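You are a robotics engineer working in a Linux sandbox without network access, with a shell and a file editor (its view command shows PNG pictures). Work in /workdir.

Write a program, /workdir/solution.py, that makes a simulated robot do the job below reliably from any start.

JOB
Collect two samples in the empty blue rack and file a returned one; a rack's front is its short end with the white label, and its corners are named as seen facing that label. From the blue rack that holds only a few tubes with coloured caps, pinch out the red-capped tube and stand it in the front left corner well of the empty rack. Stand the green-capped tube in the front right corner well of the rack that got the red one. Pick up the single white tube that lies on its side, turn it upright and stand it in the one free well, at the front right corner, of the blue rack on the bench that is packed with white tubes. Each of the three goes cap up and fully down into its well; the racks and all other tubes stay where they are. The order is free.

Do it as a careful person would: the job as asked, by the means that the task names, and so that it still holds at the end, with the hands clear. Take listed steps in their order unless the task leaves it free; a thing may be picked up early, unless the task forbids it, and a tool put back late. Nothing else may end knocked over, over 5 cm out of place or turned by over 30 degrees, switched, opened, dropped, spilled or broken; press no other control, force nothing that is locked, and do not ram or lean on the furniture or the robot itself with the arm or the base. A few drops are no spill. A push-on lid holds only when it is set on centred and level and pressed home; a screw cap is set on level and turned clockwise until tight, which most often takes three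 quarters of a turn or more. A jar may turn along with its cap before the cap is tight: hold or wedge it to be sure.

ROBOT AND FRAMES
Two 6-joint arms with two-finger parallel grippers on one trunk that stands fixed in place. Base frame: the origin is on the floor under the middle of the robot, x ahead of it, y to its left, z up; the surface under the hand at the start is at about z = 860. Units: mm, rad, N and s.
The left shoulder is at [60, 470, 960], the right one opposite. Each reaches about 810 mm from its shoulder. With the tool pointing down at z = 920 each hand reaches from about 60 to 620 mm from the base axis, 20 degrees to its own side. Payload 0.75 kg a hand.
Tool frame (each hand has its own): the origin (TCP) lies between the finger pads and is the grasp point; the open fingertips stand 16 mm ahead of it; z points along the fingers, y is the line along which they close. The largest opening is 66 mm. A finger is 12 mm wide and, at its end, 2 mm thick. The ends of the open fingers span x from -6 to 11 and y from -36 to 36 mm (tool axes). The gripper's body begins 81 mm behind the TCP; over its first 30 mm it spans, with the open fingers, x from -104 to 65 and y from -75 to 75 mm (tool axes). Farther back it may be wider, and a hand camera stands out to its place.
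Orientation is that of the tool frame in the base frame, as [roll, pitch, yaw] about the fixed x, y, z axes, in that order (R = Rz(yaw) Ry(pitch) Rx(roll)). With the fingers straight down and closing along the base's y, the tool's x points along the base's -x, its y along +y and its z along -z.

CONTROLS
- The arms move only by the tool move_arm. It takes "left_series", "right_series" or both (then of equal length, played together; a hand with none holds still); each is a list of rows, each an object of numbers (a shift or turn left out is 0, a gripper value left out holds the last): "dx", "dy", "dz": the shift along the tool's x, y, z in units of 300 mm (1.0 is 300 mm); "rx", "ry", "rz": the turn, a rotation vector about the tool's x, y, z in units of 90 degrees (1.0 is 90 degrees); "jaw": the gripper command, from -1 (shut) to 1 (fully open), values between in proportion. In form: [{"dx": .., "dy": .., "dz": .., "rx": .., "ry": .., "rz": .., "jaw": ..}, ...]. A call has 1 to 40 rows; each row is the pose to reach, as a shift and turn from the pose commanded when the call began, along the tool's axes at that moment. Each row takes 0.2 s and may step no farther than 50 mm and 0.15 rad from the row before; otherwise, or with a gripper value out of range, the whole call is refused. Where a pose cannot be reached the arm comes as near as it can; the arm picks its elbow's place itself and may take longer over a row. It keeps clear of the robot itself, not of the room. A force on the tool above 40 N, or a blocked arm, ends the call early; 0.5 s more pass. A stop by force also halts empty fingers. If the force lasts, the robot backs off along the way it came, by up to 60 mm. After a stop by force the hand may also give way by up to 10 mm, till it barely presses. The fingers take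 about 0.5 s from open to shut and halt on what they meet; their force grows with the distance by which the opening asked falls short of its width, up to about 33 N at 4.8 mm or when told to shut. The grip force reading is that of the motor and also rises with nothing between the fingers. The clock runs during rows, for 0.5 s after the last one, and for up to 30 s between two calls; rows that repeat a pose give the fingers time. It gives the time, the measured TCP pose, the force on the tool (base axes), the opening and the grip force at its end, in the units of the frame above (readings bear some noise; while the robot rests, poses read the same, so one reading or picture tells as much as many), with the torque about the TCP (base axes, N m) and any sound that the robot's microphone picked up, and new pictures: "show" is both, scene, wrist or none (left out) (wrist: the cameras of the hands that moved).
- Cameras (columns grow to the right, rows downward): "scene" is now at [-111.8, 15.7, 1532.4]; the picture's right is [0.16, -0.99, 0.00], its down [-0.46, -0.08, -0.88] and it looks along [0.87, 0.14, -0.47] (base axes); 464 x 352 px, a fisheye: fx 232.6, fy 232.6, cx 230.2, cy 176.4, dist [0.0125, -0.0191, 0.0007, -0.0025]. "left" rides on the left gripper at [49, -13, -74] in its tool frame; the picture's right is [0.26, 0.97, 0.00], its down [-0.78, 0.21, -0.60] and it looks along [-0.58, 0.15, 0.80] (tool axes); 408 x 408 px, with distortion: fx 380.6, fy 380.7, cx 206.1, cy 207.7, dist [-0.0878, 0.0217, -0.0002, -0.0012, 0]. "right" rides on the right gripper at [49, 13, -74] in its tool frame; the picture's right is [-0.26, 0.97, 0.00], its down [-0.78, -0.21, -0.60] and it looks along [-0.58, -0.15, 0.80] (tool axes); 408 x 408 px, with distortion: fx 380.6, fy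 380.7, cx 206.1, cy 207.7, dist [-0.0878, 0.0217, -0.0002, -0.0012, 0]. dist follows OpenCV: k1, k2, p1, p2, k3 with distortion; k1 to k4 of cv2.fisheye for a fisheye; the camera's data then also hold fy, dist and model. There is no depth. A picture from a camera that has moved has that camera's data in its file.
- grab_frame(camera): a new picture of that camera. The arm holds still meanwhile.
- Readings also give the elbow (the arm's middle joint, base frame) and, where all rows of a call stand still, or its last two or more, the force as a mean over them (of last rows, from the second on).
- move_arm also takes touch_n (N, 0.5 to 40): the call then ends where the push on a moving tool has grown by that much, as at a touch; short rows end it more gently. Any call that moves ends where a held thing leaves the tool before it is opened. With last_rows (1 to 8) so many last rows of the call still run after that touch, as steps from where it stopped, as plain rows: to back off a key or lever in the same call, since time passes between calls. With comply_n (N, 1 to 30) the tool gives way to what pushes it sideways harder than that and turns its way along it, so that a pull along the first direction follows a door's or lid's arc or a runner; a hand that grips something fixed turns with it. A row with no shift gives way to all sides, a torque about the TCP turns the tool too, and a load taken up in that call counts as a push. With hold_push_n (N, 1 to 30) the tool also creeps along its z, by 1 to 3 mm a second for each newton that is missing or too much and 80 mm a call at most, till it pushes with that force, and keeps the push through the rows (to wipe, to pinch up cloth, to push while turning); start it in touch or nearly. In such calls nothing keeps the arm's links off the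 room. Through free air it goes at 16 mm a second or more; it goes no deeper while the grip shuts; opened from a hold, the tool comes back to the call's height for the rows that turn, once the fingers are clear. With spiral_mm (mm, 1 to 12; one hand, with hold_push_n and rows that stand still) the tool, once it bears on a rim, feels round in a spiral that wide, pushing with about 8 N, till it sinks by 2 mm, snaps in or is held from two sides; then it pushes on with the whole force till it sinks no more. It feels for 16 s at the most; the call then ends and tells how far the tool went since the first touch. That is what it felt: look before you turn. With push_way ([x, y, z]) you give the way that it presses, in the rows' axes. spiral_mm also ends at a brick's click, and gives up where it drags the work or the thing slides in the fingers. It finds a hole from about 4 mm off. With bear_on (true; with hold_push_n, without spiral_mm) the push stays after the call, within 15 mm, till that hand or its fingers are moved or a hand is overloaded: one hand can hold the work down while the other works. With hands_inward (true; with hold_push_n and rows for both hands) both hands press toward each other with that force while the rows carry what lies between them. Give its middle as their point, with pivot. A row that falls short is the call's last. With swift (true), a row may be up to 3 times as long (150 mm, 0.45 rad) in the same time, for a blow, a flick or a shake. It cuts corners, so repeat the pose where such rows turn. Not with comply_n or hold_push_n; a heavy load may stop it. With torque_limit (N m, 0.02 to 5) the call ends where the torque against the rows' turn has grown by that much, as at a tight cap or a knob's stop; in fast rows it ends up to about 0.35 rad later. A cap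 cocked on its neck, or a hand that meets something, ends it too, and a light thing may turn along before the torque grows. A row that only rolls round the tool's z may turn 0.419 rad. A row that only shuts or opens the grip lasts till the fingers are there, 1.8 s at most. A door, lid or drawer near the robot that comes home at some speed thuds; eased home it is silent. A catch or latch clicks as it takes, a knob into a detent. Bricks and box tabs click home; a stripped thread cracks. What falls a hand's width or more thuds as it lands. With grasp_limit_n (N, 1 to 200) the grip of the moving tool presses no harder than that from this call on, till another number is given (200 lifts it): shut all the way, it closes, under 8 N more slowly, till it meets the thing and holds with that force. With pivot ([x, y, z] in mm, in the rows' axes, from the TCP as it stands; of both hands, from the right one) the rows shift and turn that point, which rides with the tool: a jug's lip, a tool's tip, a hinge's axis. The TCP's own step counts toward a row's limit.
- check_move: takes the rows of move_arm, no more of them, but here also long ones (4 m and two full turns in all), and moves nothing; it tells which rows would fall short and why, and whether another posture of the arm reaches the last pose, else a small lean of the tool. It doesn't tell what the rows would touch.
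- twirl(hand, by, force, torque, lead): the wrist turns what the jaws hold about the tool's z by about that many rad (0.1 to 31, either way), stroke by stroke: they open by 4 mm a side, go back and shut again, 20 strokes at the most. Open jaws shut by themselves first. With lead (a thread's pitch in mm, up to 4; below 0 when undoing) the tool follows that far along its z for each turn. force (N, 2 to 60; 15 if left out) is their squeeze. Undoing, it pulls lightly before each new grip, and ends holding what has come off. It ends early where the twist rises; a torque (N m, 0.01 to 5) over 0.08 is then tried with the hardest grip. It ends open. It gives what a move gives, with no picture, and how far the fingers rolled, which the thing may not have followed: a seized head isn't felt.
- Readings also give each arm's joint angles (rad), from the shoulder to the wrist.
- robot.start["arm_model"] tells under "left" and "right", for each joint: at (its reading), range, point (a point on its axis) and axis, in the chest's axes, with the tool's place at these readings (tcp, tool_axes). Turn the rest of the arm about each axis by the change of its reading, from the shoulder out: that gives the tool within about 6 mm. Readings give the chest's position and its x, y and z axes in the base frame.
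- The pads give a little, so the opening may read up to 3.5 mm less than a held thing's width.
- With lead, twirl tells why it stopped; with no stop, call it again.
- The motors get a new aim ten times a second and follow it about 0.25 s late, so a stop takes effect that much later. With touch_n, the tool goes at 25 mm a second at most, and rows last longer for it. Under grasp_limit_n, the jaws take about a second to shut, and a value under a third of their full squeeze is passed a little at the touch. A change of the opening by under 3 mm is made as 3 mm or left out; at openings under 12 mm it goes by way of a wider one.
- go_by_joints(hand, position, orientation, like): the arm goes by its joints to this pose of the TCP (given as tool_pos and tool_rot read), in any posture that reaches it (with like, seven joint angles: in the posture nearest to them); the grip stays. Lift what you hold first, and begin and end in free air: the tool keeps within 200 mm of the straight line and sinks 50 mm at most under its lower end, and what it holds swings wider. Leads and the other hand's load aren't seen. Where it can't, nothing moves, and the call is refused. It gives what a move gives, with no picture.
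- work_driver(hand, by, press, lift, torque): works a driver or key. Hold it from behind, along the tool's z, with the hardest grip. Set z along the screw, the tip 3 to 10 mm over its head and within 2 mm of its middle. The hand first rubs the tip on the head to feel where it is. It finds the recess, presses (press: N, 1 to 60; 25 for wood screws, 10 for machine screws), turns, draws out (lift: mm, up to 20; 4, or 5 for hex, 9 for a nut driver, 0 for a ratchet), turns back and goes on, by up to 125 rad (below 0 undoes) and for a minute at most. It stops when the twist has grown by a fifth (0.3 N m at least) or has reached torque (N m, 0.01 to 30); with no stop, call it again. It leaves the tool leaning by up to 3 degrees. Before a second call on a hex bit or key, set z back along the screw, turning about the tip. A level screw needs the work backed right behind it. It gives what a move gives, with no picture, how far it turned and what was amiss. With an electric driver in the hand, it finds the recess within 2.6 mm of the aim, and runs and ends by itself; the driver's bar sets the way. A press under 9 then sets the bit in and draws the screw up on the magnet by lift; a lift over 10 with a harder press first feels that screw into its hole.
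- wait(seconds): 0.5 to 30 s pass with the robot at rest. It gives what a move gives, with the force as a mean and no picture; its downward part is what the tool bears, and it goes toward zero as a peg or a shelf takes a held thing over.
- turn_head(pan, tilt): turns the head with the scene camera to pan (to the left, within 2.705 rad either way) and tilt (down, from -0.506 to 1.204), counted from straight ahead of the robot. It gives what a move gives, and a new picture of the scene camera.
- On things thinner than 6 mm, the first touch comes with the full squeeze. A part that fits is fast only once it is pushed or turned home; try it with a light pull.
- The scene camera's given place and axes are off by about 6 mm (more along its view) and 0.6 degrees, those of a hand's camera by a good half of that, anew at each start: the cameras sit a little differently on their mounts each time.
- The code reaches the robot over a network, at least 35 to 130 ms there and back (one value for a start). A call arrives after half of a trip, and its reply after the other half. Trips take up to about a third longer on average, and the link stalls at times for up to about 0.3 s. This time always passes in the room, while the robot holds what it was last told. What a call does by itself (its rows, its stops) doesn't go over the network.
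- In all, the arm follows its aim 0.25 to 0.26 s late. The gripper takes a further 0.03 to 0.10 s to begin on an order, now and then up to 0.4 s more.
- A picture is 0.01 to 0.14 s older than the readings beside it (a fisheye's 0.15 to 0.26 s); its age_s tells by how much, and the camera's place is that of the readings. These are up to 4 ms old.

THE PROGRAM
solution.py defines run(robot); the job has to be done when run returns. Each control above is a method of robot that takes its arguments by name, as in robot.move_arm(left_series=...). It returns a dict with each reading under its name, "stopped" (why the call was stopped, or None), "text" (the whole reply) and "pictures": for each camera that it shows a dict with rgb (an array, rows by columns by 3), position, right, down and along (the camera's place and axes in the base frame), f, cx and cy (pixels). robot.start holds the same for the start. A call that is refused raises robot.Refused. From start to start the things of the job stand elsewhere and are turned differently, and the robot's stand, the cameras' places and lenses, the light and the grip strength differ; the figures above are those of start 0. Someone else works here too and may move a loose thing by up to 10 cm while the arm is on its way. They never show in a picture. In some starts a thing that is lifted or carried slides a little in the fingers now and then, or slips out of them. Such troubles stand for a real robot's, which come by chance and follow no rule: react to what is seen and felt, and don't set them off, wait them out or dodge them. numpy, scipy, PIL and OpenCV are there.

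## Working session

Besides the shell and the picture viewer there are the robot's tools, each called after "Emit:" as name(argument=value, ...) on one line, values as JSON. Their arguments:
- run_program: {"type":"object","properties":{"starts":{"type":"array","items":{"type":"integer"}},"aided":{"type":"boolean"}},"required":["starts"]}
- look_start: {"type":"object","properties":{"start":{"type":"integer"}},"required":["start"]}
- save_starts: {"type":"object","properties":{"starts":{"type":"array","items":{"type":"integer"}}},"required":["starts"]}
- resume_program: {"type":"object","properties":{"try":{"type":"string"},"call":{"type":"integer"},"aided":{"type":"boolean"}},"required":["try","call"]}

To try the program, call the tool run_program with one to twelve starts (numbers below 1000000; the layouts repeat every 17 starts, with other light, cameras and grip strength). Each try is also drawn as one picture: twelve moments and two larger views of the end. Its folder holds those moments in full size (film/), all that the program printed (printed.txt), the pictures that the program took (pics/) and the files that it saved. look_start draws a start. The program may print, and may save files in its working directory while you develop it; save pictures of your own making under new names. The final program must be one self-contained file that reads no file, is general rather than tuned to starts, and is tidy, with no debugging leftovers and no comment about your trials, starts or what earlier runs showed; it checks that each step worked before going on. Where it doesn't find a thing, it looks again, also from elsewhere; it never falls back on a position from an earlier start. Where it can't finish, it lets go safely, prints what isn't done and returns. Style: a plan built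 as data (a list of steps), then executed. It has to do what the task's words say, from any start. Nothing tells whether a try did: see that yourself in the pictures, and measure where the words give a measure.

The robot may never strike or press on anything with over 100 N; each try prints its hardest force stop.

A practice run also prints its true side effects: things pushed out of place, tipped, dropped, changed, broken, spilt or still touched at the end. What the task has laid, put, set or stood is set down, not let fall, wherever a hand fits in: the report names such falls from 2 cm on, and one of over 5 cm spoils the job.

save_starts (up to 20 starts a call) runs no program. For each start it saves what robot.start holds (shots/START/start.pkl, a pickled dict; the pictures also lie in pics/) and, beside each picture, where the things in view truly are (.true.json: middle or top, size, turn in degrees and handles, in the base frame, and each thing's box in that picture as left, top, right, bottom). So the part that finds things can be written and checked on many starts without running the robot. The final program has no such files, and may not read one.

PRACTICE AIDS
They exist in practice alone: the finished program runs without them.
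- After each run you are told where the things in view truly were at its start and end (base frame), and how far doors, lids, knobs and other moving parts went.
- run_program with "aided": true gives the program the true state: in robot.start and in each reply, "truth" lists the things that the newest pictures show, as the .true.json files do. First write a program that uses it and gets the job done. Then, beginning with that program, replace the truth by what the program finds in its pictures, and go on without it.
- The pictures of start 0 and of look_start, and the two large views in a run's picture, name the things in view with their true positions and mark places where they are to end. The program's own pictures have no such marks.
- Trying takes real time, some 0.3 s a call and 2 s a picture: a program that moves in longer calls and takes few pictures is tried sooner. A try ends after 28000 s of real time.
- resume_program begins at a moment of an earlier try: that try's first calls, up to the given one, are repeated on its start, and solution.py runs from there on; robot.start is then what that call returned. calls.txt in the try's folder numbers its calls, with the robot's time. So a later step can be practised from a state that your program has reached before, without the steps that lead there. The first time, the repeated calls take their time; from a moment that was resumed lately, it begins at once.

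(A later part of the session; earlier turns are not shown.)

```bash
cd /workdir && sed -n 296,316p src/b_vision.py; cat src/c_arm.py src/d_world.py
```

```text
    true = np.round(indices @ turn(UP * quarter)[:2, :2].T) * PITCH + phase
    true += PITCH * np.round((points - true).mean(0) / PITCH)
    camera = resect(picture, camera, points, true, height, ANYWHERE)
    reach, options = 7, []
    steps = np.arange(-reach, reach + 1) * PITCH
    for yaw in (0, np.pi / 2):
        turned = level(0, 0, 0, yaw) @ camera
        scores = extent_scores(picture, turned, packed, reach)
        for flat in np.argsort(-scores.ravel())[:2]:
            row, column = np.unravel_index(flat, scores.shape)
            options.append((scores[row, column], shifted(turned, [-steps[column], -steps[row], 0])))
    options.sort(key=lambda option: -option[0])
    sighting = track_rack(picture, options[0][1], packed, ANYWHERE)
    return sighting and replace(sighting, margin=float(options[0][0] - options[1][0]))


def whiteness(picture, camera, points, height):
    """Red over blue around these plan positions: high on white tubes, low on a blue rack."""
    around = np.concatenate([points + offset for offset in ((2.6, 0), (-2.6, 0), (0, 2.6), (0, -2.6))])
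    colour = np.nanmean(sample(picture.rgb, picture.project(camera, np.c_[around, np.full(len(around), height)])), 0)
    return colour[0] / (colour[2] + 1)
# ---------------------------------------------------------------- the arms

HAND_BALLS = np.array([(x, y, z, 25.0) for x in (-79, -40, 0, 40) for y in (-50, -17, 17, 50) for z in (-106, -135)]
                      + [(49, 0, -85, 28), (0, 0, -170, 55), (0, -35, -60, 25), (0, 35, -60, 25)])
FINGER_BALLS = np.array([(0, -25, -15, 30), (0, 25, -15, 30), (10, 0, 20, 25)])
WAIST_SLACK = 0.0026


def gap(balls, others):
    distances = np.linalg.norm(balls[:, None, :3] - others[:, :3], axis=2)
    return float((distances - balls[:, 3:] - others[:, 3]).min())


def shortfall(value, wanted, scale):
    return max(0.0, (wanted - value) / scale) ** 2


class Chain:
    """An arm's kinematics. Its joints are waist, shoulder, elbow (0 when straight), forearm roll, wrist and hand roll."""

    def __init__(self, start, side):
        model = start["arm_model"][side]
        shoulder, elbow, wrist = (np.array(model["point"][k], float) for k in (1, 3, 5))
        self.shoulder = shoulder @ np.array(start["chest axes"], float) + start["chest position"]
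        self.upper, self.fore, self.hand = np.linalg.norm([elbow - shoulder, wrist - elbow, model["tcp"] - wrist], axis=1)

    def links(self, joints):
        """The frames after each joint and that of the tool."""
        frame, frames = pose(None, self.shoulder), []
        for angle, about_z, length in zip(joints, (1, 0, 0, 1, 0, 1), (0, 0, self.upper, self.fore, 0, 0)):
            c, s = np.cos(angle), np.sin(angle)
            rotation = [[c, -s, 0], [s, c, 0], [0, 0, 1]] if about_z else [[c, 0, s], [0, 1, 0], [-s, 0, c]]
            frame = frame @ pose(rotation, (0, 0, length))
            frames.append(frame)
        return frames + [frame @ pose(None, (0, 0, self.hand))]

    def tool(self, joints):
        return self.links(joints)[-1]

    def joints(self, tool):
        """Out of reach, the elbow comes out as 0."""
        span = tool[:3, 3] - self.hand * tool[:3, 2] - self.shoulder
        elbow = np.arccos(np.clip((span @ span - self.upper ** 2 - self.fore ** 2) / (2 * self.upper * self.fore), -1, 1))
        shoulder = (np.arctan2(np.hypot(*span[:2]), span[2])
                    - np.arctan2(self.fore * np.sin(elbow), self.upper + self.fore * np.cos(elbow)))
        wrist = (turn(UP * heading(span)) @ turn([0, shoulder + elbow, 0])).T @ tool[:3, :3]
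        return np.array([heading(span), shoulder, elbow, np.arctan2(wrist[1, 2], wrist[0, 2]),
                         np.arccos(np.clip(wrist[2, 2], -1, 1)), np.arctan2(wrist[2, 1], -wrist[2, 0])])


class Arm:
    """One arm. Poses given to it and taken from it are true poses, as far as its reading errors are known.
    held is the pose of the tube in its fingers, in the tool frame."""

    LEAST_LAG = np.array([[-3, -9, -8, -4, -5, -6], [3, 22, 9, 5, 6, 6]]) / 1000

    def __init__(self, robot, side):
        self.robot, self.side, self.chain = robot, side, Chain(robot.start, side)
        self.errors = np.zeros(12)
        self.lag = self.LEAST_LAG.copy()
        self.read(robot.start)
        self.command = self.reading
        self.held = None
        self.mount = self.given_mount = inverse(self.reading) @ camera_pose(robot.start["pictures"][side])

    def read(self, reply):
        axes = Rotation.from_euler("xyz", reply[f"{self.side}_tool_rot"]).as_matrix()
        self.reading = pose(axes, reply[f"{self.side}_tool_pos"])
        self.joints = self.chain.joints(self.reading)
        self.opening = reply[f"{self.side}_width"]

    def tool(self, joints=None, errors=None):
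        joints = self.joints if joints is None else joints
        errors = self.errors if errors is None else errors
        return nudged(self.chain.tool(joints + errors[:6]), errors[6:], self.chain.shoulder)

    def joints_for(self, tool):
        return self.chain.joints(inverse(nudged(np.eye(4), self.errors[6:], self.chain.shoulder)) @ tool) - self.errors[:6]

    def strain(self, tool):
        """How awkward a pose is for the arm: about 1 when it is near a limit, far more beyond."""
        _, shoulder, elbow, forearm, wrist, roll = self.joints_for(tool)
        excess = np.array([(1.05 - elbow) / 0.3, (elbow - 2.3) / 0.3, (shoulder - 1.1) / 0.2, (0.7 - wrist) / 0.3,
                           (wrist - 1.85) / 0.2, (abs(forearm) - 1.0) / 0.8, (abs(roll) - 2.3) / 0.5])
        return float((np.maximum(excess, 0) ** 3).sum() + 0.1 * forearm ** 2 + 0.02 * roll ** 2)

    def bearing(self, point):
        return heading(point - self.chain.shoulder)

    def bulk(self, tool, fingers=True):
        """Balls (centre, radius) that cover the hand and the forearm."""
        links = self.chain.links(self.joints_for(tool))
        forearm = np.linspace(links[2][:3, 3], links[3][:3, 3], 5)
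        hand = np.vstack([HAND_BALLS, FINGER_BALLS]) if fingers else HAND_BALLS
        return np.r_[np.c_[carry(tool, hand[:, :3]), hand[:, 3]], np.c_[forearm, np.full(5, 45.0)]]

    def leeway(self, tool, other, fingers=True):
        """The least gap to the other arm on the way to a pose."""
        obstacle = other.bulk(other.tool(), fingers)
        way = np.linspace(self.joints, self.joints_for(tool), 9)[1:]
        return min(gap(self.bulk(self.tool(joints), fingers), obstacle) for joints in way)

    def lowest(self):
        """The height of the fingertips or of the held tube, whichever is lower."""
        points = [FINGERTIP] if self.held is None else [FINGERTIP, *on_axis(self.held, [0, TUBE_LENGTH])]
        return carry(self.tool(), points)[:, 2].min()

    def holds_cap(self):
        """Whether the held tube points away from the hand, foot first, so that it can be stood upright."""
        return self.held[2, 2] < -0.6

    def camera(self, picture):
        return self.tool(picture.joints) @ self.mount

    def picture(self):
        data = self.robot.grab_frame(camera=self.side)["pictures"][self.side]
        self.reading = camera_pose(data) @ inverse(self.given_mount)
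        self.joints = self.chain.joints(self.reading)
        return Picture(data, self.joints, self.opening)

    def play(self, commands, opening=None):
        """Commands these poses one after the other and tells whether the arm got through them."""
        for first in range(0, len(commands), 40):
            rows = []
            for command in commands[first:first + 40]:
                step = inverse(self.command) @ command
                values = np.r_[step[:3, 3] / 300, turn_vector(step[:3, :3]) / (np.pi / 2)].tolist()
                rows.append(dict(zip(("dx", "dy", "dz", "rx", "ry", "rz"), values)))
                if opening is not None:
                    rows[-1]["jaw"] = float(2 * opening / FULL_OPENING - 1)
            try:
                reply = self.robot.move_arm(**{f"{self.side}_series": rows})
            except self.robot.Refused as refusal:
                raise Trouble(f"a move was refused: {refusal}") from refusal
            self.read(reply)
            self.command = self.reading if reply["stopped"] else command
            if self.held is not None and self.opening < GRIP_WIDTHS[0]:
                self.held = None
                raise Trouble("the tube slipped out of the fingers")
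            if reply["stopped"]:
                return False
        return True

    def set_opening(self, opening):
        self.play([self.command] * 3, opening)

    def grip(self, tube):
        """Shuts the fingers on a tube at this pose, which draws it into their middle plane. Tells whether they hold it."""
        self.set_opening(0)
        if not GRIP_WIDTHS[0] < self.opening < GRIP_WIDTHS[1]:
            self.set_opening(PINCH_OPENING)
            return False
        self.held = inverse(self.tool()) @ tube
        self.held[:3, :3] = turn(np.cross(self.held[:3, 2], unit(self.held[:3, 2] * [1, 0, 1]))) @ self.held[:3, :3]
        self.held[1, 3] = 0
        return True

    def release(self):
        self.held = None
        self.set_opening(PINCH_OPENING)

    def sweep(self, tool, opening=None, pace=1.0):
        """Goes to a pose with all joints turning evenly and the height changing evenly, allowing for friction."""
        start, goal = self.chain.joints(self.command), self.joints_for(tool)
        goal = goal - np.where(goal > self.joints, *self.LEAST_LAG)
        end = self.chain.tool(goal)
        parts = np.linspace(0, 1, 9)[:, None]
        path = [self.chain.tool(joints) for joints in start + parts * (goal - start)]
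        steps = np.array([difference(b, a, a[:3, 3]) for a, b in zip(path, path[1:])])
        count = 8 / pace * max(np.linalg.norm(steps[:, :3], axis=1).max() / 30, np.linalg.norm(steps[:, 3:], axis=1).max() / 0.11)
        commands = []
        for part in np.linspace(0, 1, int(count) + 3)[1:]:
            eased = part + 0.25 * np.sin(np.pi * part) * part
            command = self.chain.tool(start + eased * (goal - start))
            command[2, 3] = self.command[2, 3] + eased * (end[2, 3] - self.command[2, 3])
            commands.append(command)
        self.lag = self.LEAST_LAG.copy()
        return self.play(commands, opening)

    def shift(self, shift, stride=10.0):
        """Shifts the command without turning it, and learns how far each joint lags."""
        before = self.joints
        parts = np.linspace(0, 1, int(np.linalg.norm(shift) / stride) + 2)[1:]
        arrived = self.play([shifted(self.command, part * shift) for part in parts])
        lag, moved = self.joints - self.chain.joints(self.command), self.joints - before
        self.lag = np.array([np.where(moved > 0.002, lag, np.minimum(self.lag[0], lag)),
                             np.where(moved < -0.002, lag, np.maximum(self.lag[1], lag))])
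        return arrived

    def poise(self, tool):
        """Comes to a pose from straight above, so that the joints already lag as they do in a descent."""
        self.sweep(shifted(tool, UP * 28))
        self.sweep(tool)

    def sink(self, point, goal, steer):
        """One step of a descent of a point of the tool; gives how far above the goal it ends.
        Shoulder and elbow must not turn back, so it steers only slightly toward or away from the shoulder.
        The waist is pushed through its friction when it has to turn, and is otherwise aimed at the goal."""
        here, reach = carry(self.tool(), point), apart(goal, self.chain.shoulder)
        axes = turn(UP * self.joints[0])
        out, side, up = (goal - here) @ axes
        lead = (self.chain.joints(self.command)[0] - self.joints[0]) * reach
        if steer and abs(side) > 0.35:
            side = 0.65 * side + np.sign(side) * max(0.0, WAIST_SLACK * reach - np.sign(side) * lead)
        else:
            side = side - lead
        self.shift(axes @ [np.clip(0.5 * out, -0.2 * abs(up), 0.2 * abs(up)), side, up], stride=4.0)
        return carry(self.tool(), point)[2] - goal[2]

    def descend(self, point, goal, heights):
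        """Lowers a point of the tool through these heights over the goal. Tells whether nothing held it up."""
        return all(any(self.sink(point, goal + UP * height, height >= 2) < 1.8 for _ in range(2 + (height > 20)))
                   for height in heights)

    def creep(self, point, goal, weights=(1, 1, 0.3)):
        """A short step that brings a point of the tool to the goal; gives the error that is left.
        Each joint sticks until its command is far enough ahead."""
        def miss(shift):
            aim = self.chain.joints(shifted(self.command, shift))
            return goal - carry(self.tool(np.clip(self.joints, aim + self.lag[0], aim + self.lag[1])), point)

        plain = goal - carry(self.tool(), point)
        shift, tried = plain, []
        for _ in range(30):
            error = miss(shift)
            tried.append((np.linalg.norm(np.r_[error * weights, 0.04 * (shift - plain)]), *shift))
            shift = shift + 0.6 * error * weights
        self.shift(np.array(min(tried)[1:]), stride=4.0)
        return carry(self.tool(), point) - goal


# ---------------------------------------------------------------- what is known about the arms and the racks

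HALF_TURN = level(0, 0, 0, np.pi)


@dataclass(eq=False)
class Rack:
    packed: bool
    slot: slice
    caps: dict = field(default_factory=dict)
    front_known: bool = False


class Map:
    """A Kalman filter over both arms' reading errors and the racks' places, fed with the sightings of racks."""

    ARM_SPREAD = np.array([0.015, 0.015, 0.02, 0.04, 0.035, 0.03, 3, 3, 2, 0.006, 0.006, 0.006])
    RACK_SPREAD = np.array([100, 100, 1.0])
    SIGHTING_SPREAD = np.array([0.4, 0.4, 0.5, 0.004, 0.004, 0.002])

    def __init__(self, arms):
        self.slots = {arm: slice(12 * k, 12 * k + 12) for k, arm in enumerate(arms)}
        self.state = np.zeros(12 * len(arms))
        self.covariance = np.diag(np.tile(self.ARM_SPREAD, len(arms)) ** 2)
        self.racks = []

    def frame(self, rack, state=None):
        x, y, yaw = (self.state if state is None else state)[rack.slot]
        return level(x, y, RACK_Z, yaw)

    def add(self, packed, frame):
        rack = Rack(packed, slice(len(self.state), len(self.state) + 3))
        self.state, self.covariance = np.pad(self.state, (0, 3)), np.pad(self.covariance, (0, 3))
        self.racks.append(rack)
        self.relocate(rack, frame)
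        return rack

    def relocate(self, rack, frame):
        self.state[rack.slot] = *frame[:2, 3], heading(frame[:, 0])
        self.covariance[rack.slot], self.covariance[:, rack.slot] = 0, 0
        self.covariance[rack.slot, rack.slot] = np.diag(self.RACK_SPREAD ** 2)

    def loosen(self, slot, spread):
        self.covariance[slot, slot] += np.diag(np.square(spread))

    def support(self, point):
        """The height of what lies under a point."""
        for rack in self.racks:
            if (np.abs(carry(inverse(self.frame(rack)), point)[:2]) < RACK_HALF).all():
                return RACK_Z + CAP_Z * rack.packed
        return BENCH_Z

    def clearance(self, point):
        """The level distance from a point to the nearest rack."""
        return min(np.linalg.norm(np.maximum(np.abs(carry(inverse(self.frame(rack)), point)[:2]) - RACK_HALF, 0))
                   for rack in self.racks)

    def compare(self, arm, rack, sighting, state):
        """How far a sighting is from what this state predicts, how that depends on the state, and the sighting's noise."""
        def misfit(state):
            frame = self.frame(rack, state)
            predicted = arm.tool(sighting.picture.joints, state[self.slots[arm]]) @ arm.mount
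            return difference(frame @ sighting.camera, predicted, frame[:3, 3])

        here, slope = misfit(state), np.zeros((6, len(state)))
        for k in np.r_[self.slots[arm], rack.slot]:
            slope[:, k] = (here - misfit(state + 1e-5 * (np.arange(len(state)) == k))) / 1e-5
        roughness = max(1.0, np.linalg.norm(sighting.camera[:3, 3]) / 220) ** 2 * max(1.0, 60 / sighting.marks)
        return here, slope, np.diag((roughness * self.SIGHTING_SPREAD) ** 2)

    def surprise(self, arm, rack, sighting):
        """In standard deviations."""
        misfit, slope, noise = self.compare(arm, rack, sighting, self.state)
        return float(np.sqrt(misfit @ np.linalg.solve(slope @ self.covariance @ slope.T + noise, misfit)))

    def learn(self, arm, rack, sighting):
        state = self.state
        for _ in range(2):
            misfit, slope, noise = self.compare(arm, rack, sighting, state)
            gain = self.covariance @ slope.T @ np.linalg.inv(slope @ self.covariance @ slope.T + noise)
            state = self.state + gain @ (misfit + slope @ (state - self.state))
        self.state, self.covariance = state, self.covariance - gain @ slope @ self.covariance
        for each, slot in self.slots.items():
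            each.errors = state[slot]

    def absorb(self, arm, rack, sighting):
        """Learns from a sighting, whose frame is first turned to agree with the rack's. The rack may have been moved."""
        seen = arm.camera(sighting.picture) @ inverse(sighting.camera)
        if seen[:3, 0] @ self.frame(rack)[:3, 0] < 0:
            sighting.camera, seen = HALF_TURN @ sighting.camera, seen @ HALF_TURN
        self.loosen(self.slots[arm], 0.02 * self.ARM_SPREAD)
        self.loosen(rack.slot, [0.1, 0.1, 0.001])
        if self.surprise(arm, rack, sighting) > 5:
            rack.front_known &= apart(seen[:, 3], self.frame(rack)[:, 3]) < 8
            self.relocate(rack, seen)
        if self.surprise(arm, rack, sighting) > 5:
            self.loosen(self.slots[arm], 0.3 * self.ARM_SPREAD)
        self.learn(arm, rack, sighting)
```

```bash
cd /workdir && cat src/e_look.py
```

```text
# ---------------------------------------------------------------- moving about and looking

LEANS = np.arange(0, 0.8, 0.13)
SWINGS = np.arange(-6, 7) * 0.25
GAZE = np.array([-0.49, 0.0, 0.87])
BENCH_MIDDLE = np.array([400.0, 0.0, BENCH_Z])
BENCH_SPOTS = [np.array([x, y, BENCH_Z]) for x in (290, 420, 560) for y in (-320, -160, 0, 160, 320)]


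class Scout:
    """Both arms, moved safely, and what their cameras find on the bench."""

    def __init__(self, robot):
        self.arms = [Arm(robot, "left"), Arm(robot, "right")]
        self.map = Map(self.arms)
        self.racks = {}

    def other(self, arm):
        return self.arms[arm is self.arms[0]]

    def centre(self, rack):
        return self.map.frame(rack)[:3, 3]

    def nearest_arm(self, point):
        return min(self.arms, key=lambda arm: apart(arm.chain.shoulder, point))

    def rise(self, arm):
        for _ in range(3):
            if arm.lowest() < TRAVEL_Z - 5:
                arm.shift(UP * (TRAVEL_Z + 10 - arm.lowest()))

    def go(self, arm, tool, opening=None):
        """Travels to a pose above everything on the racks; the other arm makes room if its hand is empty."""
        other = self.other(arm)
        self.rise(arm)
        if other.held is None and arm.leeway(tool, other) < 20:
            self.park(other)
        if not any(arm.sweep(tool, opening, pace) for pace in (1.0, 0.5, 0.3)):
            raise Trouble(f"the {arm.side} arm was stopped on its way")

    def park(self, arm):
        self.rise(arm)
        position = arm.chain.shoulder * [1, 0.8, 1] + [280, 0, 80]
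        arm.sweep(pose(leaning(arm.bearing(position), 0.1), position))

    def view(self, arm, target, distance, bearing, lean=0.15):
        """The pose from which the arm's camera best sees a point, roughly along a bearing, and its cost."""
        eye = arm.mount[:3, 3]
        aim = eye + distance * unit(GAZE - [0, eye[1] / 120, 0])
        options = []
        for swing, tilt in product(SWINGS, LEANS):
            azimuth = arm.bearing(target) + swing
            tool = placed(leaning(azimuth, tilt), aim, target)
            options.append((arm.strain(tool) + 1.5 * wrapped(azimuth - bearing) ** 2 + 3 * (tilt - lean) ** 2
                            + shortfall(carry(tool, FINGERTIP)[2], TRAVEL_Z + 10, 10), tool))
        other = self.other(arm)
        for cost, tool in sorted(options, key=lambda option: option[0]):
            sight_line = np.c_[np.linspace(carry(tool, eye), target, 8)[:-2], np.zeros(6)]
            if other.held is None or (arm.leeway(tool, other) > 20 and gap(sight_line, other.bulk(other.tool())) > 15):
                return cost, tool
        return np.inf, None

    def look(self, arm, target, distance, bearing, lean=0.15):
        """A picture of a point; None if the arm cannot bring its camera there."""
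        cost, tool = self.view(arm, target, distance, bearing, lean)
        if cost > 5:
            return None
        other = self.other(arm)
        if other.held is None and gap(other.bulk(other.tool()), np.array([[*target, 170.0]])) < 0:
            self.park(other)
        self.go(arm, tool, FULL_OPENING if arm.held is None else None)
        return arm.picture()

    def scan(self, near):
        """Pictures of the bench, spot by spot from a point outward, and then again from other sides."""
        for swing in (0, 0.7, -0.7):
            for spot in sorted(BENCH_SPOTS, key=lambda spot: apart(spot, near)):
                arm = self.nearest_arm(spot - [0, swing, 0])
                picture = self.look(arm, spot, 330, arm.bearing(spot) + swing)
                if picture:
                    yield arm, picture

    def calibrate(self):
        """Finds each camera's seat from its own fingers, seen against the bench."""
        for arm in self.arms:
            fits = []
            for swing in (0.2, -0.3, 0.7):
                spot = arm.chain.shoulder * [0, 0.65, 0] + [440, 0, BENCH_Z + 140]
                self.go(arm, pose(leaning(arm.bearing(spot) + swing, 0.2), spot))
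                pictures = []
                for opening in (53, 33, 13):
                    arm.set_opening(opening)
                    pictures.append(arm.picture())
                fits.append(fit_mount(pictures, arm.given_mount))
                arm.mount, quality = max(fits, key=lambda fit: fit[1])
                if quality > 0.85:
                    break

    # ------------------------------------------------------------ racks

    def identify(self, packed, sighting, seen):
        """The known rack that a sighting at this frame shows, going by its place and its coloured caps."""
        count = sum(name != "white" for name in read_caps([sighting]).values())

        def doubt(rack):
            known = sum(name != "white" for name in rack.caps.values())
            return apart(seen[:, 3], self.centre(rack)) + 20 * min(abs(count - known), 3)

        return min((rack for rack in self.map.racks if rack.packed == packed), key=doubt, default=None)

    def racks_in(self, arm, picture):
        camera = arm.camera(picture)
        return [(packed, sighting, camera @ inverse(sighting.camera)) for packed, sighting in search_racks(picture, camera)
                if sighting.marks >= 20]

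    def sight(self, arm, rack, picture):
        """Finds a rack in a picture that shows most of it, and learns from that."""
        for packed, sighting, seen in self.racks_in(arm, picture) if picture else []:
            if self.identify(packed, sighting, seen) is rack and apart(seen[:, 3], self.centre(rack)) < 130:
                if sighting.margin > 2.5:
                    self.map.absorb(arm, rack, sighting)
                    return sighting
        return None

    def study(self, rack):
        """Looks at a rack from several sides to learn its place, its caps and its front. Tells whether it is there."""
        sightings, votes = [], 0.0
        arms = sorted(self.arms, key=lambda arm: apart(arm.chain.shoulder, self.centre(rack)))
        for arm, swings in [(arm, swings) for swings in ((0.3, -0.3), (0.9, -0.9)) for arm in arms]:
            for swing in swings:
                centre, lengthwise = self.centre(rack), heading(self.map.frame(rack)[:3, 1])
                to_end = wrapped(2 * (lengthwise - arm.bearing(centre))) / 2
                bearing = arm.bearing(centre) + swing + np.clip(to_end, -0.3, 0.3)
                distance = np.clip(apart(arm.chain.shoulder, centre) - 400, 235, 320)
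                sighting = self.sight(arm, rack, self.look(arm, centre, distance, bearing, 0.2))
                if sighting:
                    sightings.append(sighting)
                    votes += label_vote(sighting) + (free_well_vote(sighting) if rack.packed else 0)
            if arm is arms[1] and (not sightings or (len(sightings) >= 3 and (rack.front_known or abs(votes) > 0.9))):
                break
        if len(sightings) < 2:
            return False
        if not rack.front_known and votes < -0.2:
            self.map.state[rack.slot.stop - 1] += np.pi
            sightings = [replace(sighting, camera=HALF_TURN @ sighting.camera) for sighting in sightings]
        rack.front_known = True
        rack.caps = {} if rack.packed else read_caps(sightings)
        return True

    def find_racks(self):
        """Finds the packed rack, the source rack with its coloured caps and the empty one."""
        for arm, picture in self.scan(BENCH_MIDDLE):
            for packed, _, seen in self.racks_in(arm, picture):
                if any(apart(seen[:, 3], self.centre(rack)) < 70 for rack in self.map.racks):
                    continue
                rack = self.map.add(packed, seen)
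                if self.study(rack):
                    self.racks["packed" if packed else "source" if set(rack.caps.values()) - {"white"} else "empty"] = rack
                self.map.racks = list(self.racks.values())
            if len(self.racks) == 3:
                return
        raise Trouble(f"only these racks were found: {', '.join(self.racks) or 'none'}")

    def refind(self, rack):
        """Studies a rack anew, and searches for it if it is gone from its place."""
        if self.study(rack):
            return
        for arm, picture in self.scan(self.centre(rack)):
            for packed, sighting, seen in self.racks_in(arm, picture):
                if self.identify(packed, sighting, seen) is rack:
                    self.map.relocate(rack, seen)
                    rack.front_known = False
                    if self.study(rack):
                        return
        raise Lost("a rack is nowhere to be seen")

    def track(self, arm, rack, frame):
        """Takes a close picture. Gives it and the rack's frame as this hand sees it, or None if too little of it shows."""
        picture = arm.picture()
        sighting = track_rack(picture, inverse(frame) @ arm.camera(picture), rack.packed)
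        if sighting and sighting.marks >= 15 and whole_wells_off(sighting, rack.packed):
            raise Trouble("the rack has been moved", rack)
        return picture, sighting and arm.camera(picture) @ inverse(sighting.camera)

    # ------------------------------------------------------------ loose tubes

    def bars_in(self, arm, picture):
        bars = []
        for support in (BENCH_Z, RACK_Z):
            bars += [bar for bar in search_bars(picture, arm.camera(picture), support + TUBE_RADIUS)[:8]
                     if self.map.support(on_axis(bar, 21)) == support and trace_bar(picture, arm.camera(picture), bar)[1].any()]
        return bars

    def inspect(self, arm, bar):
        """Looks at a bar from several sides. If it is a lying tube, gives its pose and its cap's colour."""
        views, merits, caps = [], np.zeros(2), [[], []]
        for swing in (0.5, -0.5, 1.2, -1.2):
            middle = on_axis(bar, 21)
            picture = self.look(arm, middle, 170, arm.bearing(middle) + swing, 0.0)
            near = [each for each in (self.bars_in(arm, picture) if picture else []) if apart(on_axis(each, 21), middle) < 25]
            if not near:
                if swing < 0 and not views:
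                    return None
                continue
            bar = near[0] if near[0][:3, 2] @ bar[:3, 2] > 0 else flipped(near[0])
            traces, merit = trace_bar(picture, arm.camera(picture), bar)
            views.append(traces)
            merits += merit
            if len(views) >= 2 and abs(merits[0] - merits[1]) > 0.3:
                break
        if len(views) < 2:
            return None
        way = int(merits.argmax())
        traces, guess = [view[way] for view in views], (bar, flipped(bar))[way]
        tube, misfit = locate_tube(traces, [0.7] * len(traces), guess, on_axis(guess, 21), np.array([20, 20, 20, 0.3, 0.3, 0.3]))
        height = on_axis(tube, [0, TUBE_LENGTH])[:, 2].min() - TUBE_RADIUS - self.map.support(on_axis(tube, 21))
        if misfit > 3 * len(traces) or abs(height) > 7 or abs(tube[2, 2]) > 0.7:
            return None
        guess = shifted(tube, -UP * height)
        tube, _ = locate_tube(traces, [0.7] * len(traces), guess, on_axis(guess, 21), np.array([20, 20, 0.1, 0.02, 0.02, 0.3]))
        colours = [colour_name(np.median(sample(trace.picture.rgb, trace.picture.project(
            trace.camera, on_skin(tube, trace.camera, [39, 40, 41]))), 0)) for trace in traces]
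        return tube, next((name for name in ("red", "green") if name in colours), "white")

    def candidates(self, near, looks):
        """Bars in so many pictures of the bench; those that seem to lie on a rack come last."""
        on_racks = []
        for arm, picture in islice(self.scan(near), looks):
            for bar in self.bars_in(arm, picture):
                if bar[2, 3] > RACK_Z:
                    on_racks.append(bar)
                else:
                    yield bar
        yield from on_racks

    def find_lying(self, colour, near, looks):
        """Searches for a lying tube with this cap colour."""
        rejected = []
        for bar in self.candidates(near, looks):
            middle = on_axis(bar, 21)
            if sum(apart(middle, place) < 15 for place in rejected) < 2:
                found = self.inspect(self.nearest_arm(middle), bar)
                if found and found[1] == colour:
                    return found[0]
                rejected.append(middle)
        return None
```

```bash
cd /workdir && cat src/f_hands.py src/g_job.py
```

```text
# ---------------------------------------------------------------- handling tubes

CAP_GRIP, HANDOVER_GRIP, BODY_GRIP = 9.0, 7.0, 13.0
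CAP_HOLD = inverse(placed(leaning(0, 0.15), FINGERTIP, UP * (TUBE_LENGTH - HANDOVER_GRIP)))
AZIMUTHS = np.arange(36) * np.pi / 18
PINCH_BALLS = np.array([(x, side * (PINCH_OPENING / 2 + y), z, radius) for side in (-1, 1)
                        for x, y, z, radius in ((4, 1, 12, 5), (3, 3, 2, 8), (1, 5, -10, 12))])


class Crew(Scout):
    """Picks tubes up, passes them from hand to hand and stands them in wells."""

    def crowding(self, tool, rack, well):
        """How near the open fingers come to the other tubes of a rack."""
        caps = [(*carry(self.map.frame(rack), well_centre(each, CAP_Z - 4)), 5.0) for each in rack.caps if each != well]
        fingers = np.c_[carry(tool, PINCH_BALLS[:, :3]), PINCH_BALLS[:, 3]]
        return shortfall(gap(fingers, np.array(caps)), 3, 2) if caps else 0.0

    def standing_pose(self, arm, held, rack, well):
        """The best tool pose for a tube that is held like this and stands in a well, and its cost."""
        foot = carry(self.map.frame(rack), well_centre(well, -WELL_DEPTH))
        tools = [level(*foot, yaw) @ inverse(held) for yaw in AZIMUTHS]
        inward = unit(self.centre(rack) - foot)
        costs = [arm.strain(tool) + arm.strain(shifted(tool, UP * 60)) + self.crowding(tool, rack, well)
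                 + 0.3 * (1 + tool[:3, 0] @ inward) for tool in tools]
        return min(costs), tools[int(np.argmin(costs))]

    def vantage(self, rack, well, tool):
        """A point at travel height from which a hand that is turned like this sees much of the rack."""
        ahead = toward(heading(-tool[:3, 0]))
        centre, point = self.centre(rack), carry(self.map.frame(rack), well_centre(well))
        point = point - 20 * ahead if rack.packed or (centre - point) @ ahead > 25 else centre - 35 * ahead
        return point + UP * (TRAVEL_Z - RACK_Z)

    # ------------------------------------------------------------ picking up

    def pick_standing(self, colour, rack, well, goal):
        """Pinches a tube out of its well, with a grip that also suits the well it is to go to."""
        options = []
        for arm, lean in product(self.arms, LEANS[1:]):
            held = inverse(placed(leaning(0, lean), FINGERTIP, UP * (TUBE_LENGTH - CAP_GRIP)))
            cost, tool = self.standing_pose(arm, held, rack, well)
            options.append((cost + self.standing_pose(arm, held, *goal)[0] + 2 * (lean - 0.2) ** 2, arm, tool[:3, :3]))
        _, arm, rotation = min(options, key=lambda option: option[0])

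        self.go(arm, placed(rotation, FINGERTIP, self.vantage(rack, well, rotation) + UP * 15), PINCH_OPENING)
        _, frame = self.track(arm, rack, self.map.frame(rack))
        if frame is None:
            raise Trouble("the rack is not where it was", rack)
        arm.poise(placed(rotation, FINGERTIP, carry(frame, well_centre(well, CAP_Z + 26))))
        arm.descend(FINGERTIP, carry(frame, well_centre(well, CAP_Z)), (19, 13))
        picture, closer = self.track(arm, rack, frame)
        frame = frame if closer is None else closer
        if cap_colour(Sighting(picture, inverse(frame) @ arm.camera(picture), 0), well) != colour:
            raise Trouble(f"the {colour} cap is not where it was", rack)
        if not arm.descend(FINGERTIP, carry(frame, well_centre(well, CAP_Z)), (7, 2, -4, -CAP_GRIP)):
            raise Trouble("the fingers met something on their way down", rack)
        if not arm.grip(frame @ pose(None, well_centre(well, -WELL_DEPTH))):
            raise Trouble("the fingers did not close on the tube", rack)
        del rack.caps[well]
        self.map.loosen(rack.slot, [1, 1, 0.02])
        self.draw_out(arm)

    def draw_out(self, arm):
        """Lifts the held tube straight up until it is clear of its well, and then on to travel height."""
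        foot = carry(arm.tool(), arm.held[:3, 3])
        for height in np.arange(foot[2] + 8, RACK_Z + 8, 8):
            arm.creep(arm.held[:3, 3], np.r_[foot[:2], height])
        self.rise(arm)

    def lying_pose(self, arm, tube):
        """The best tool pose for taking a lying tube by its lower body, and its cost."""
        options = []
        for half_turn, lean, bank in product((0, np.pi), LEANS[:4], np.linspace(-0.24, 0.24, 7)):
            rotation = leaning(heading(tube[:3, 2]), lean) @ turn([bank, 0, half_turn])
            depth = 2.6 - 4 * lean - abs(bank) * PINCH_OPENING / 4
            tool = placed(rotation, FINGERTIP, on_axis(tube, BODY_GRIP) - UP * depth)
            options.append((arm.strain(tool) + 0.3 * half_turn + 3 * (lean - 0.13) ** 2 + 20 * bank ** 2, tool))
        return min(options, key=lambda option: option[0])

    def pick_lying(self, arm, tube):
        """Takes a lying tube by its lower body, with the fingertips just above or lightly on what it lies on."""
        _, tool = self.lying_pose(arm, tube)
        self.go(arm, shifted(tool, UP * (TRAVEL_Z + 15 - carry(tool, FINGERTIP)[2])), PINCH_OPENING)
        arm.sweep(shifted(tool, UP * 45))
        for heights in ((37, 29, 22), (16, 11, 6)):
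            picture = arm.picture()
            trace = trace_tube(picture, arm.camera(picture), tube, WHOLE)
            if trace.quality < 0.55:
                raise Trouble("the lying tube is not where it was")
            moved, _ = locate_tube([trace], [0.2], tube, on_axis(tube, 21), np.array([3, 3, 0.3, 0.01, 0.01, 0.1]))
            tool, tube = shifted(tool, on_axis(moved, BODY_GRIP) - on_axis(tube, BODY_GRIP)), moved
            if not arm.descend(FINGERTIP, carry(tool, FINGERTIP), heights):
                raise Trouble("the fingers met something on their way down")
        arm.descend(FINGERTIP, carry(tool, FINGERTIP), (2.5, 0))
        if not arm.grip(tube):
            raise Trouble("the fingers did not close on the tube")
        self.rise(arm)

    def lay_down(self, arm):
        """Lays the held tube on a free spot of the bench that both arms reach. Held by its cap, it is set down aslant."""
        spots = [np.array([x, y, BENCH_Z]) for x in range(280, 481, 20) for y in range(-140, 141, 20)]
        spot = min(spots, key=lambda spot: max(apart(each.chain.shoulder, spot) for each in self.arms) / 50
                   + shortfall(self.map.clearance(spot), 55, 10))
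        tilt, point = (0.7, arm.held[:3, 3]) if arm.holds_cap() else (np.pi / 2, on_axis(arm.held, BODY_GRIP))
        tools = [placed(turn(UP * yaw) @ turn([0, tilt, 0]) @ turn(UP * roll) @ arm.held[:3, :3].T, point, spot + UP * 3)
                 for yaw, roll in product(AZIMUTHS[::3], AZIMUTHS)]
        tool = min(tools, key=lambda tool: arm.strain(tool) + 30 * tool[2, 2])
        self.go(arm, shifted(tool, UP * (TRAVEL_Z - BENCH_Z)))
        arm.sweep(shifted(tool, UP * 30))
        arm.descend(point, spot + UP * 3, (23, 17, 12, 8, 4, 1))
        arm.release()
        self.rise(arm)
        return spot

    # ------------------------------------------------------------ from hand to hand

    def meeting(self, giver, taker):
        """Tool poses of both arms in which the taker holds the giver's tube by its cap."""
        start = carry(giver.tool(), FINGERTIP)

        def poses(values):
            tube = pose(turn(UP * values[3]) @ turn([0, values[4], 0]), values[:3] * 100)
            return tube @ level(0, 0, 0, values[5]) @ inverse(giver.held), tube @ level(0, 0, 0, values[6]) @ inverse(CAP_HOLD)

        def cost(values):
            giving, taking = poses(values)
            stand_off = shifted(taking, -taking[:3, 2] * 60)
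            bulks = giver.bulk(giving, False), taker.bulk(taking, False)
            lowest = min(values[2] * 100, *((bulk[:, 2] - bulk[:, 3]).min() for bulk in bulks))
            return (giver.strain(giving) + taker.strain(taking) + taker.strain(stand_off) + shortfall(gap(*bulks), 45, 10)
                    + shortfall(lowest, TRAVEL_Z + 10, 10) + shortfall(self.map.clearance(values[:3] * 100), 40, 40)
                    + (np.linalg.norm(values[:3] * 100 - start) / 200) ** 2)

        middle = np.r_[start[0], np.clip(start[1], -130, 130), TRAVEL_Z + 30] / 100
        seeds = [np.r_[middle, heading(taker.chain.shoulder - middle * 100) + swing, 0.9, rolls]
                 for swing in (-0.4, 0.4) for rolls in product(AZIMUTHS[::6], repeat=2)]
        fits = [minimize(cost, seed, method="BFGS", options=dict(maxiter=25)) for seed in sorted(seeds, key=cost)[:3]]
        return poses(min(fits, key=lambda fit: fit.fun).x)

    def hand_over(self, giver, taker):
        """The taker takes the tube by its cap, so that it can hold it upright."""
        giving, taking = self.meeting(giver, taker)
        self.park(taker)
        self.go(giver, giving)
        tube = giver.tool() @ giver.held
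        taking = shifted(taking, on_axis(tube, TUBE_LENGTH - HANDOVER_GRIP) - carry(taking, FINGERTIP))
        self.go(taker, shifted(taking, tube[:3, 2] * 110), PINCH_OPENING + 6)
        traces = []
        for height, aside in ((40, 25), (40, -25), (22, 0)):
            taker.sweep(shifted(taking, tube[:3, 2] * height + taking[:3, 1] * aside))
            picture = taker.picture()
            traces.append(trace_tube(picture, taker.camera(picture), tube, UPPER_PART, 8))
        traces = [trace for trace in traces if trace.quality > 0.6]
        giver.play([giver.command])
        if not traces:
            raise Trouble("the tube was not seen in the other hand")
        tube, _ = locate_tube(traces, [0.4] * len(traces), tube, on_axis(tube, BODY_GRIP), np.array([2, 2, 2, 0.08, 0.08, 0.08]))
        for height in (15, 10, 6, 3, 0):
            taker.creep(FINGERTIP, on_axis(tube, TUBE_LENGTH - HANDOVER_GRIP + height))
        if not taker.grip(tube):
            taker.shift(tube[:3, 2] * 60)
            raise Trouble("the other hand did not get hold of the tube")
        giver.release()
        giver.shift(-giver.tool()[:3, 2] * 50)
        self.park(giver)

    # ------------------------------------------------------------ standing a tube in a well

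    def post_spotter(self, arm, rack, well, swing):
        """Sets the other hand's camera to watch the well from the side, and gives its sighting of the rack."""
        spotter = self.other(arm)
        target = carry(self.map.frame(rack), 0.6 * well_centre(well) + UP * 10)
        across = heading(-arm.tool()[:3, 0]) + np.pi / 2
        bearing = spotter.bearing(target) + 0.6 * wrapped(2 * (across - spotter.bearing(target))) / 2 + swing
        distance = np.clip(apart(spotter.chain.shoulder, target) - 400, 260, 340)
        sighting = self.sight(spotter, rack, self.look(spotter, target, distance, bearing, 0.4))
        if sighting is None or not rack.front_known:
            raise Trouble("the rack is not where it was", rack)
        return sighting

    def rewatch(self, arm, rack, watch):
        """A new sighting by the spotter, whose last one is watch."""
        watch = track_rack(self.other(arm).picture(), watch.camera, rack.packed, (3, 3, 3, 0.01, 0.01, 0.01))
        if watch is None or watch.marks < 20 or whole_wells_off(watch, rack.packed):
            raise Trouble("the rack has been moved", rack)
        return watch

    def gauge(self, arm, rack, frame, watch, afresh):
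        """Measures the held tube with its own camera and the spotter's: afresh, or only to confirm the last
        measurement. Gives the rack's frame as the holding hand sees it."""
        picture, closer = self.track(arm, rack, frame)
        frame = frame if closer is None else closer
        guess = inverse(frame) @ arm.tool() @ arm.held
        views = [(picture, inverse(frame) @ arm.camera(picture), 0.5 if closer is None else 0.2)]
        if afresh or not rack.packed:
            views.append((watch.picture, watch.camera, 0.3))
        traces = [(trace_tube(seen, camera, guess, LOWER_PART, 8 if afresh else 4, 0.3), slack) for seen, camera, slack in views]
        traces = [(trace, slack) for trace, slack in traces if trace.quality > 0.6]
        if afresh and len(traces) < 2:
            raise Trouble("the tube was not seen clearly in the fingers")
        spread = np.array([4, 4, 5, 0.15, 0.15, 0.15]) if afresh else np.array([0.4, 0.4, 0.5, 0.01, 0.01, 0.01])
        tube, misfit = locate_tube(*zip(*traces), guess, on_axis(guess, 20), spread) if traces else (guess, 0)
        if misfit > 4.5:
            raise Trouble("the cameras disagree about the tube" if afresh else "the tube has slid in the fingers")
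        arm.held = inverse(arm.tool()) @ frame @ tube
        return frame

    def insert(self, arm, rack, well, swing):
        """Lowers the held tube into a well as far as the fingers can go, and lets go."""
        _, tool = self.standing_pose(arm, arm.held, rack, well)
        self.go(arm, placed(tool[:3, :3], arm.held[:3, 3], self.vantage(rack, well, tool)))
        watch = self.rewatch(arm, rack, self.post_spotter(arm, rack, well, swing))
        frame = self.gauge(arm, rack, self.map.frame(rack), watch, True)
        foot, mouth = arm.held[:3, 3], carry(frame, well_centre(well))
        upright = turn(np.cross(arm.tool()[:3, :3] @ arm.held[:3, 2], frame[:3, 2])) @ arm.tool()[:3, :3]
        arm.poise(placed(upright, foot, mouth + UP * (CAP_Z + 22)))
        if not arm.descend(foot, mouth, (34, 28, 23, 17, 12)):
            raise Trouble("the tube met something on its way down")
        watch = self.rewatch(arm, rack, watch)
        frame = self.gauge(arm, rack, frame, watch, False)
        foot, mouth = arm.held[:3, 3], carry(frame, well_centre(well))
        self.map.loosen(rack.slot, [1.5, 1.5, 0.03])
        if not arm.descend(foot, mouth, (8, 5, 2, -2.5, -6)):
            raise Trouble("the tube landed on the well's rim")
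        fingers_above_foot = (arm.tool()[:3, :3] @ (FINGERTIP - foot))[2]
        depth = min(WELL_DEPTH - 1.5, fingers_above_foot - 2.5 - CAP_Z * rack.packed)
        arm.descend(foot, mouth, np.linspace(-6, -depth, int(depth / 6) + 1)[1:])
        self.rewatch(arm, rack, watch)
        arm.release()
        self.rise(arm)

    def seating(self, colour, rack, well):
        """How much too high the tube stands in the well; None if no such cap is seen there."""
        target = carry(self.map.frame(rack), 0.5 * well_centre(well))
        arm = self.nearest_arm(target)
        for swing in (0, 0.6, -0.6):
            sighting = self.sight(arm, rack, self.look(arm, target, 200, arm.bearing(target) + swing, 0.0))
            excess = sighting and cap_excess(sighting, well)
            if excess is not None and (rack.packed or excess > 2.5 or cap_colour(sighting, well) == colour):
                return excess
        return None

    def press_home(self, rack, well):
        """Pushes a tube that stands too high down with the shut fingertips."""
        arm = self.nearest_arm(carry(self.map.frame(rack), well_centre(well)))
        _, tool = self.standing_pose(arm, inverse(placed(leaning(0, 0.1), FINGERTIP, UP * TUBE_LENGTH)), rack, well)
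        self.go(arm, shifted(tool, UP * 60), 0)
        arm.sweep(shifted(tool, UP * 32))
        _, frame = self.track(arm, rack, self.map.frame(rack))
        frame = self.map.frame(rack) if frame is None else frame
        arm.descend(FINGERTIP, carry(frame, well_centre(well, CAP_Z)), (25, 19, 14, 10, 7, 4, 1))
        self.rise(arm)


# ---------------------------------------------------------------- the job

ATTEMPTS = 16
TRIES_PER_GRIP = 6
SEATED = 1.2


class Job(Crew):
    """The steps of the plan, each with its checks and second tries."""

    def __init__(self, robot):
        super().__init__(robot)
        self.last_seen = {}

    def holder(self):
        return next((arm for arm in self.arms if arm.held is not None), None)

    def fetch(self, colour, rack, well):
        """Gets the tube with this cap colour into a hand, from wherever it stands or lies."""
        open_racks = [each for each in self.racks.values() if not each.packed]
        for looks in (0, 6, 45):
            tube = self.find_lying(colour, self.last_seen.get(colour, BENCH_MIDDLE), looks)
            if tube is not None:
                self.last_seen[colour] = on_axis(tube, 21)
                return self.fetch_lying(colour, tube, rack, well)
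            for each in open_racks if colour != "white" or looks > 6 else []:
                if looks:
                    self.refind(each)
                for place, name in each.caps.items():
                    if name == colour:
                        self.last_seen[colour] = self.centre(each)
                        return self.pick_standing(colour, each, place, (rack, well))
        raise Lost(f"no tube with a {colour} cap was found")

    def fetch_lying(self, colour, tube, rack, well):
        """Picks a lying tube up with the arm that can pass it on to one that reaches the well."""
        costs = {arm: self.lying_pose(arm, tube)[0] + self.standing_pose(self.other(arm), CAP_HOLD, rack, well)[0]
                 for arm in self.arms}
        giver = min(costs, key=costs.get)
        if costs[giver] < 8:
            return self.pick_lying(giver, tube)
        self.pick_lying(self.nearest_arm(on_axis(tube, 21)), tube)
        self.last_seen[colour] = self.lay_down(self.holder())
        raise Trouble("the tube had to be laid within reach of both arms first")

    def stands(self, colour, rack, well, just_released):
        """Whether the tube stands fully down in the well. One that may stand too high is pressed home."""
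        excess = self.seating(colour, rack, well)
        if just_released if excess is None else excess > SEATED:
            self.press_home(rack, well)
            excess = self.seating(colour, rack, well)
        return excess is not None and excess < SEATED

    def file_tube(self, colour, role, well):
        """Sees to it that the tube with this cap colour stands fully down in a well."""
        if role not in self.racks:
            raise Trouble(f"the {role} rack was not found")
        rack, doubtful, tries = self.racks[role], None, 0
        for attempt in range(ATTEMPTS):
            arm = self.holder()
            try:
                if doubtful:
                    self.refind(doubtful)
                    doubtful = None
                if arm and tries >= TRIES_PER_GRIP:
                    self.last_seen[colour] = self.lay_down(arm)
                if self.holder() is None:
                    if colour in self.last_seen and self.stands(colour, rack, well, False):
                        break
                    self.fetch(colour, rack, well)
                    arm, tries = self.holder(), 0
                tries += 1
                if not arm.holds_cap():
                    self.hand_over(arm, self.other(arm))
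                    arm = self.holder()
                self.insert(arm, rack, well, (0, 0.4, -0.4)[(tries - 1) % 3])
                self.last_seen[colour] = self.centre(rack)
                if self.stands(colour, rack, well, True):
                    break
                raise Trouble("it does not stand in its well", rack)
            except Lost:
                raise
            except Trouble as trouble:
                print(f"The {colour} tube: {trouble}.")
                doubtful = trouble.rack
                if arm:
                    self.last_seen[colour] = carry(arm.tool(), FINGERTIP)
                for each in self.arms:
                    self.rise(each)
        else:
            raise Trouble("too many attempts failed")
        rack.caps[well] = colour

    def clear_hands(self):
        for arm in sorted(self.arms, key=lambda arm: arm.held is None):
            if arm.held is not None:
                self.lay_down(arm)
            self.park(arm)


@dataclass(frozen=True)
class Step:
    title: str
    action: object
    arguments: tuple = ()


SAMPLES = [
    Step("stand the red-capped tube in the empty rack's front left well", Job.file_tube, ("red", "empty", FRONT_LEFT)),
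    Step("stand the green-capped tube in the same rack's front right well", Job.file_tube, ("green", "empty", FRONT_RIGHT)),
]

# The samples' steps come twice: the second time they only check, unless something is amiss.
PLAN = [
    Step("calibrate the hand cameras", Job.calibrate),
    Step("find the three racks", Job.find_racks),
    *SAMPLES,
    Step("stand the lying white tube in the packed rack's free well", Job.file_tube, ("white", "packed", FRONT_RIGHT)),
    *SAMPLES,
    Step("take the hands clear", Job.clear_hands),
]


def run(robot):
    job, undone = Job(robot), {}
    for step in PLAN:
        try:
            step.action(job, *step.arguments)
            undone.pop(step, None)
        except Trouble as trouble:
            undone[step] = trouble
            with suppress(Trouble):
                job.clear_hands()
    for step, trouble in undone.items():
        print(f"Not done: {step.title} ({trouble}).")
    if not undone:
        print("All three tubes stand in their wells.")
```

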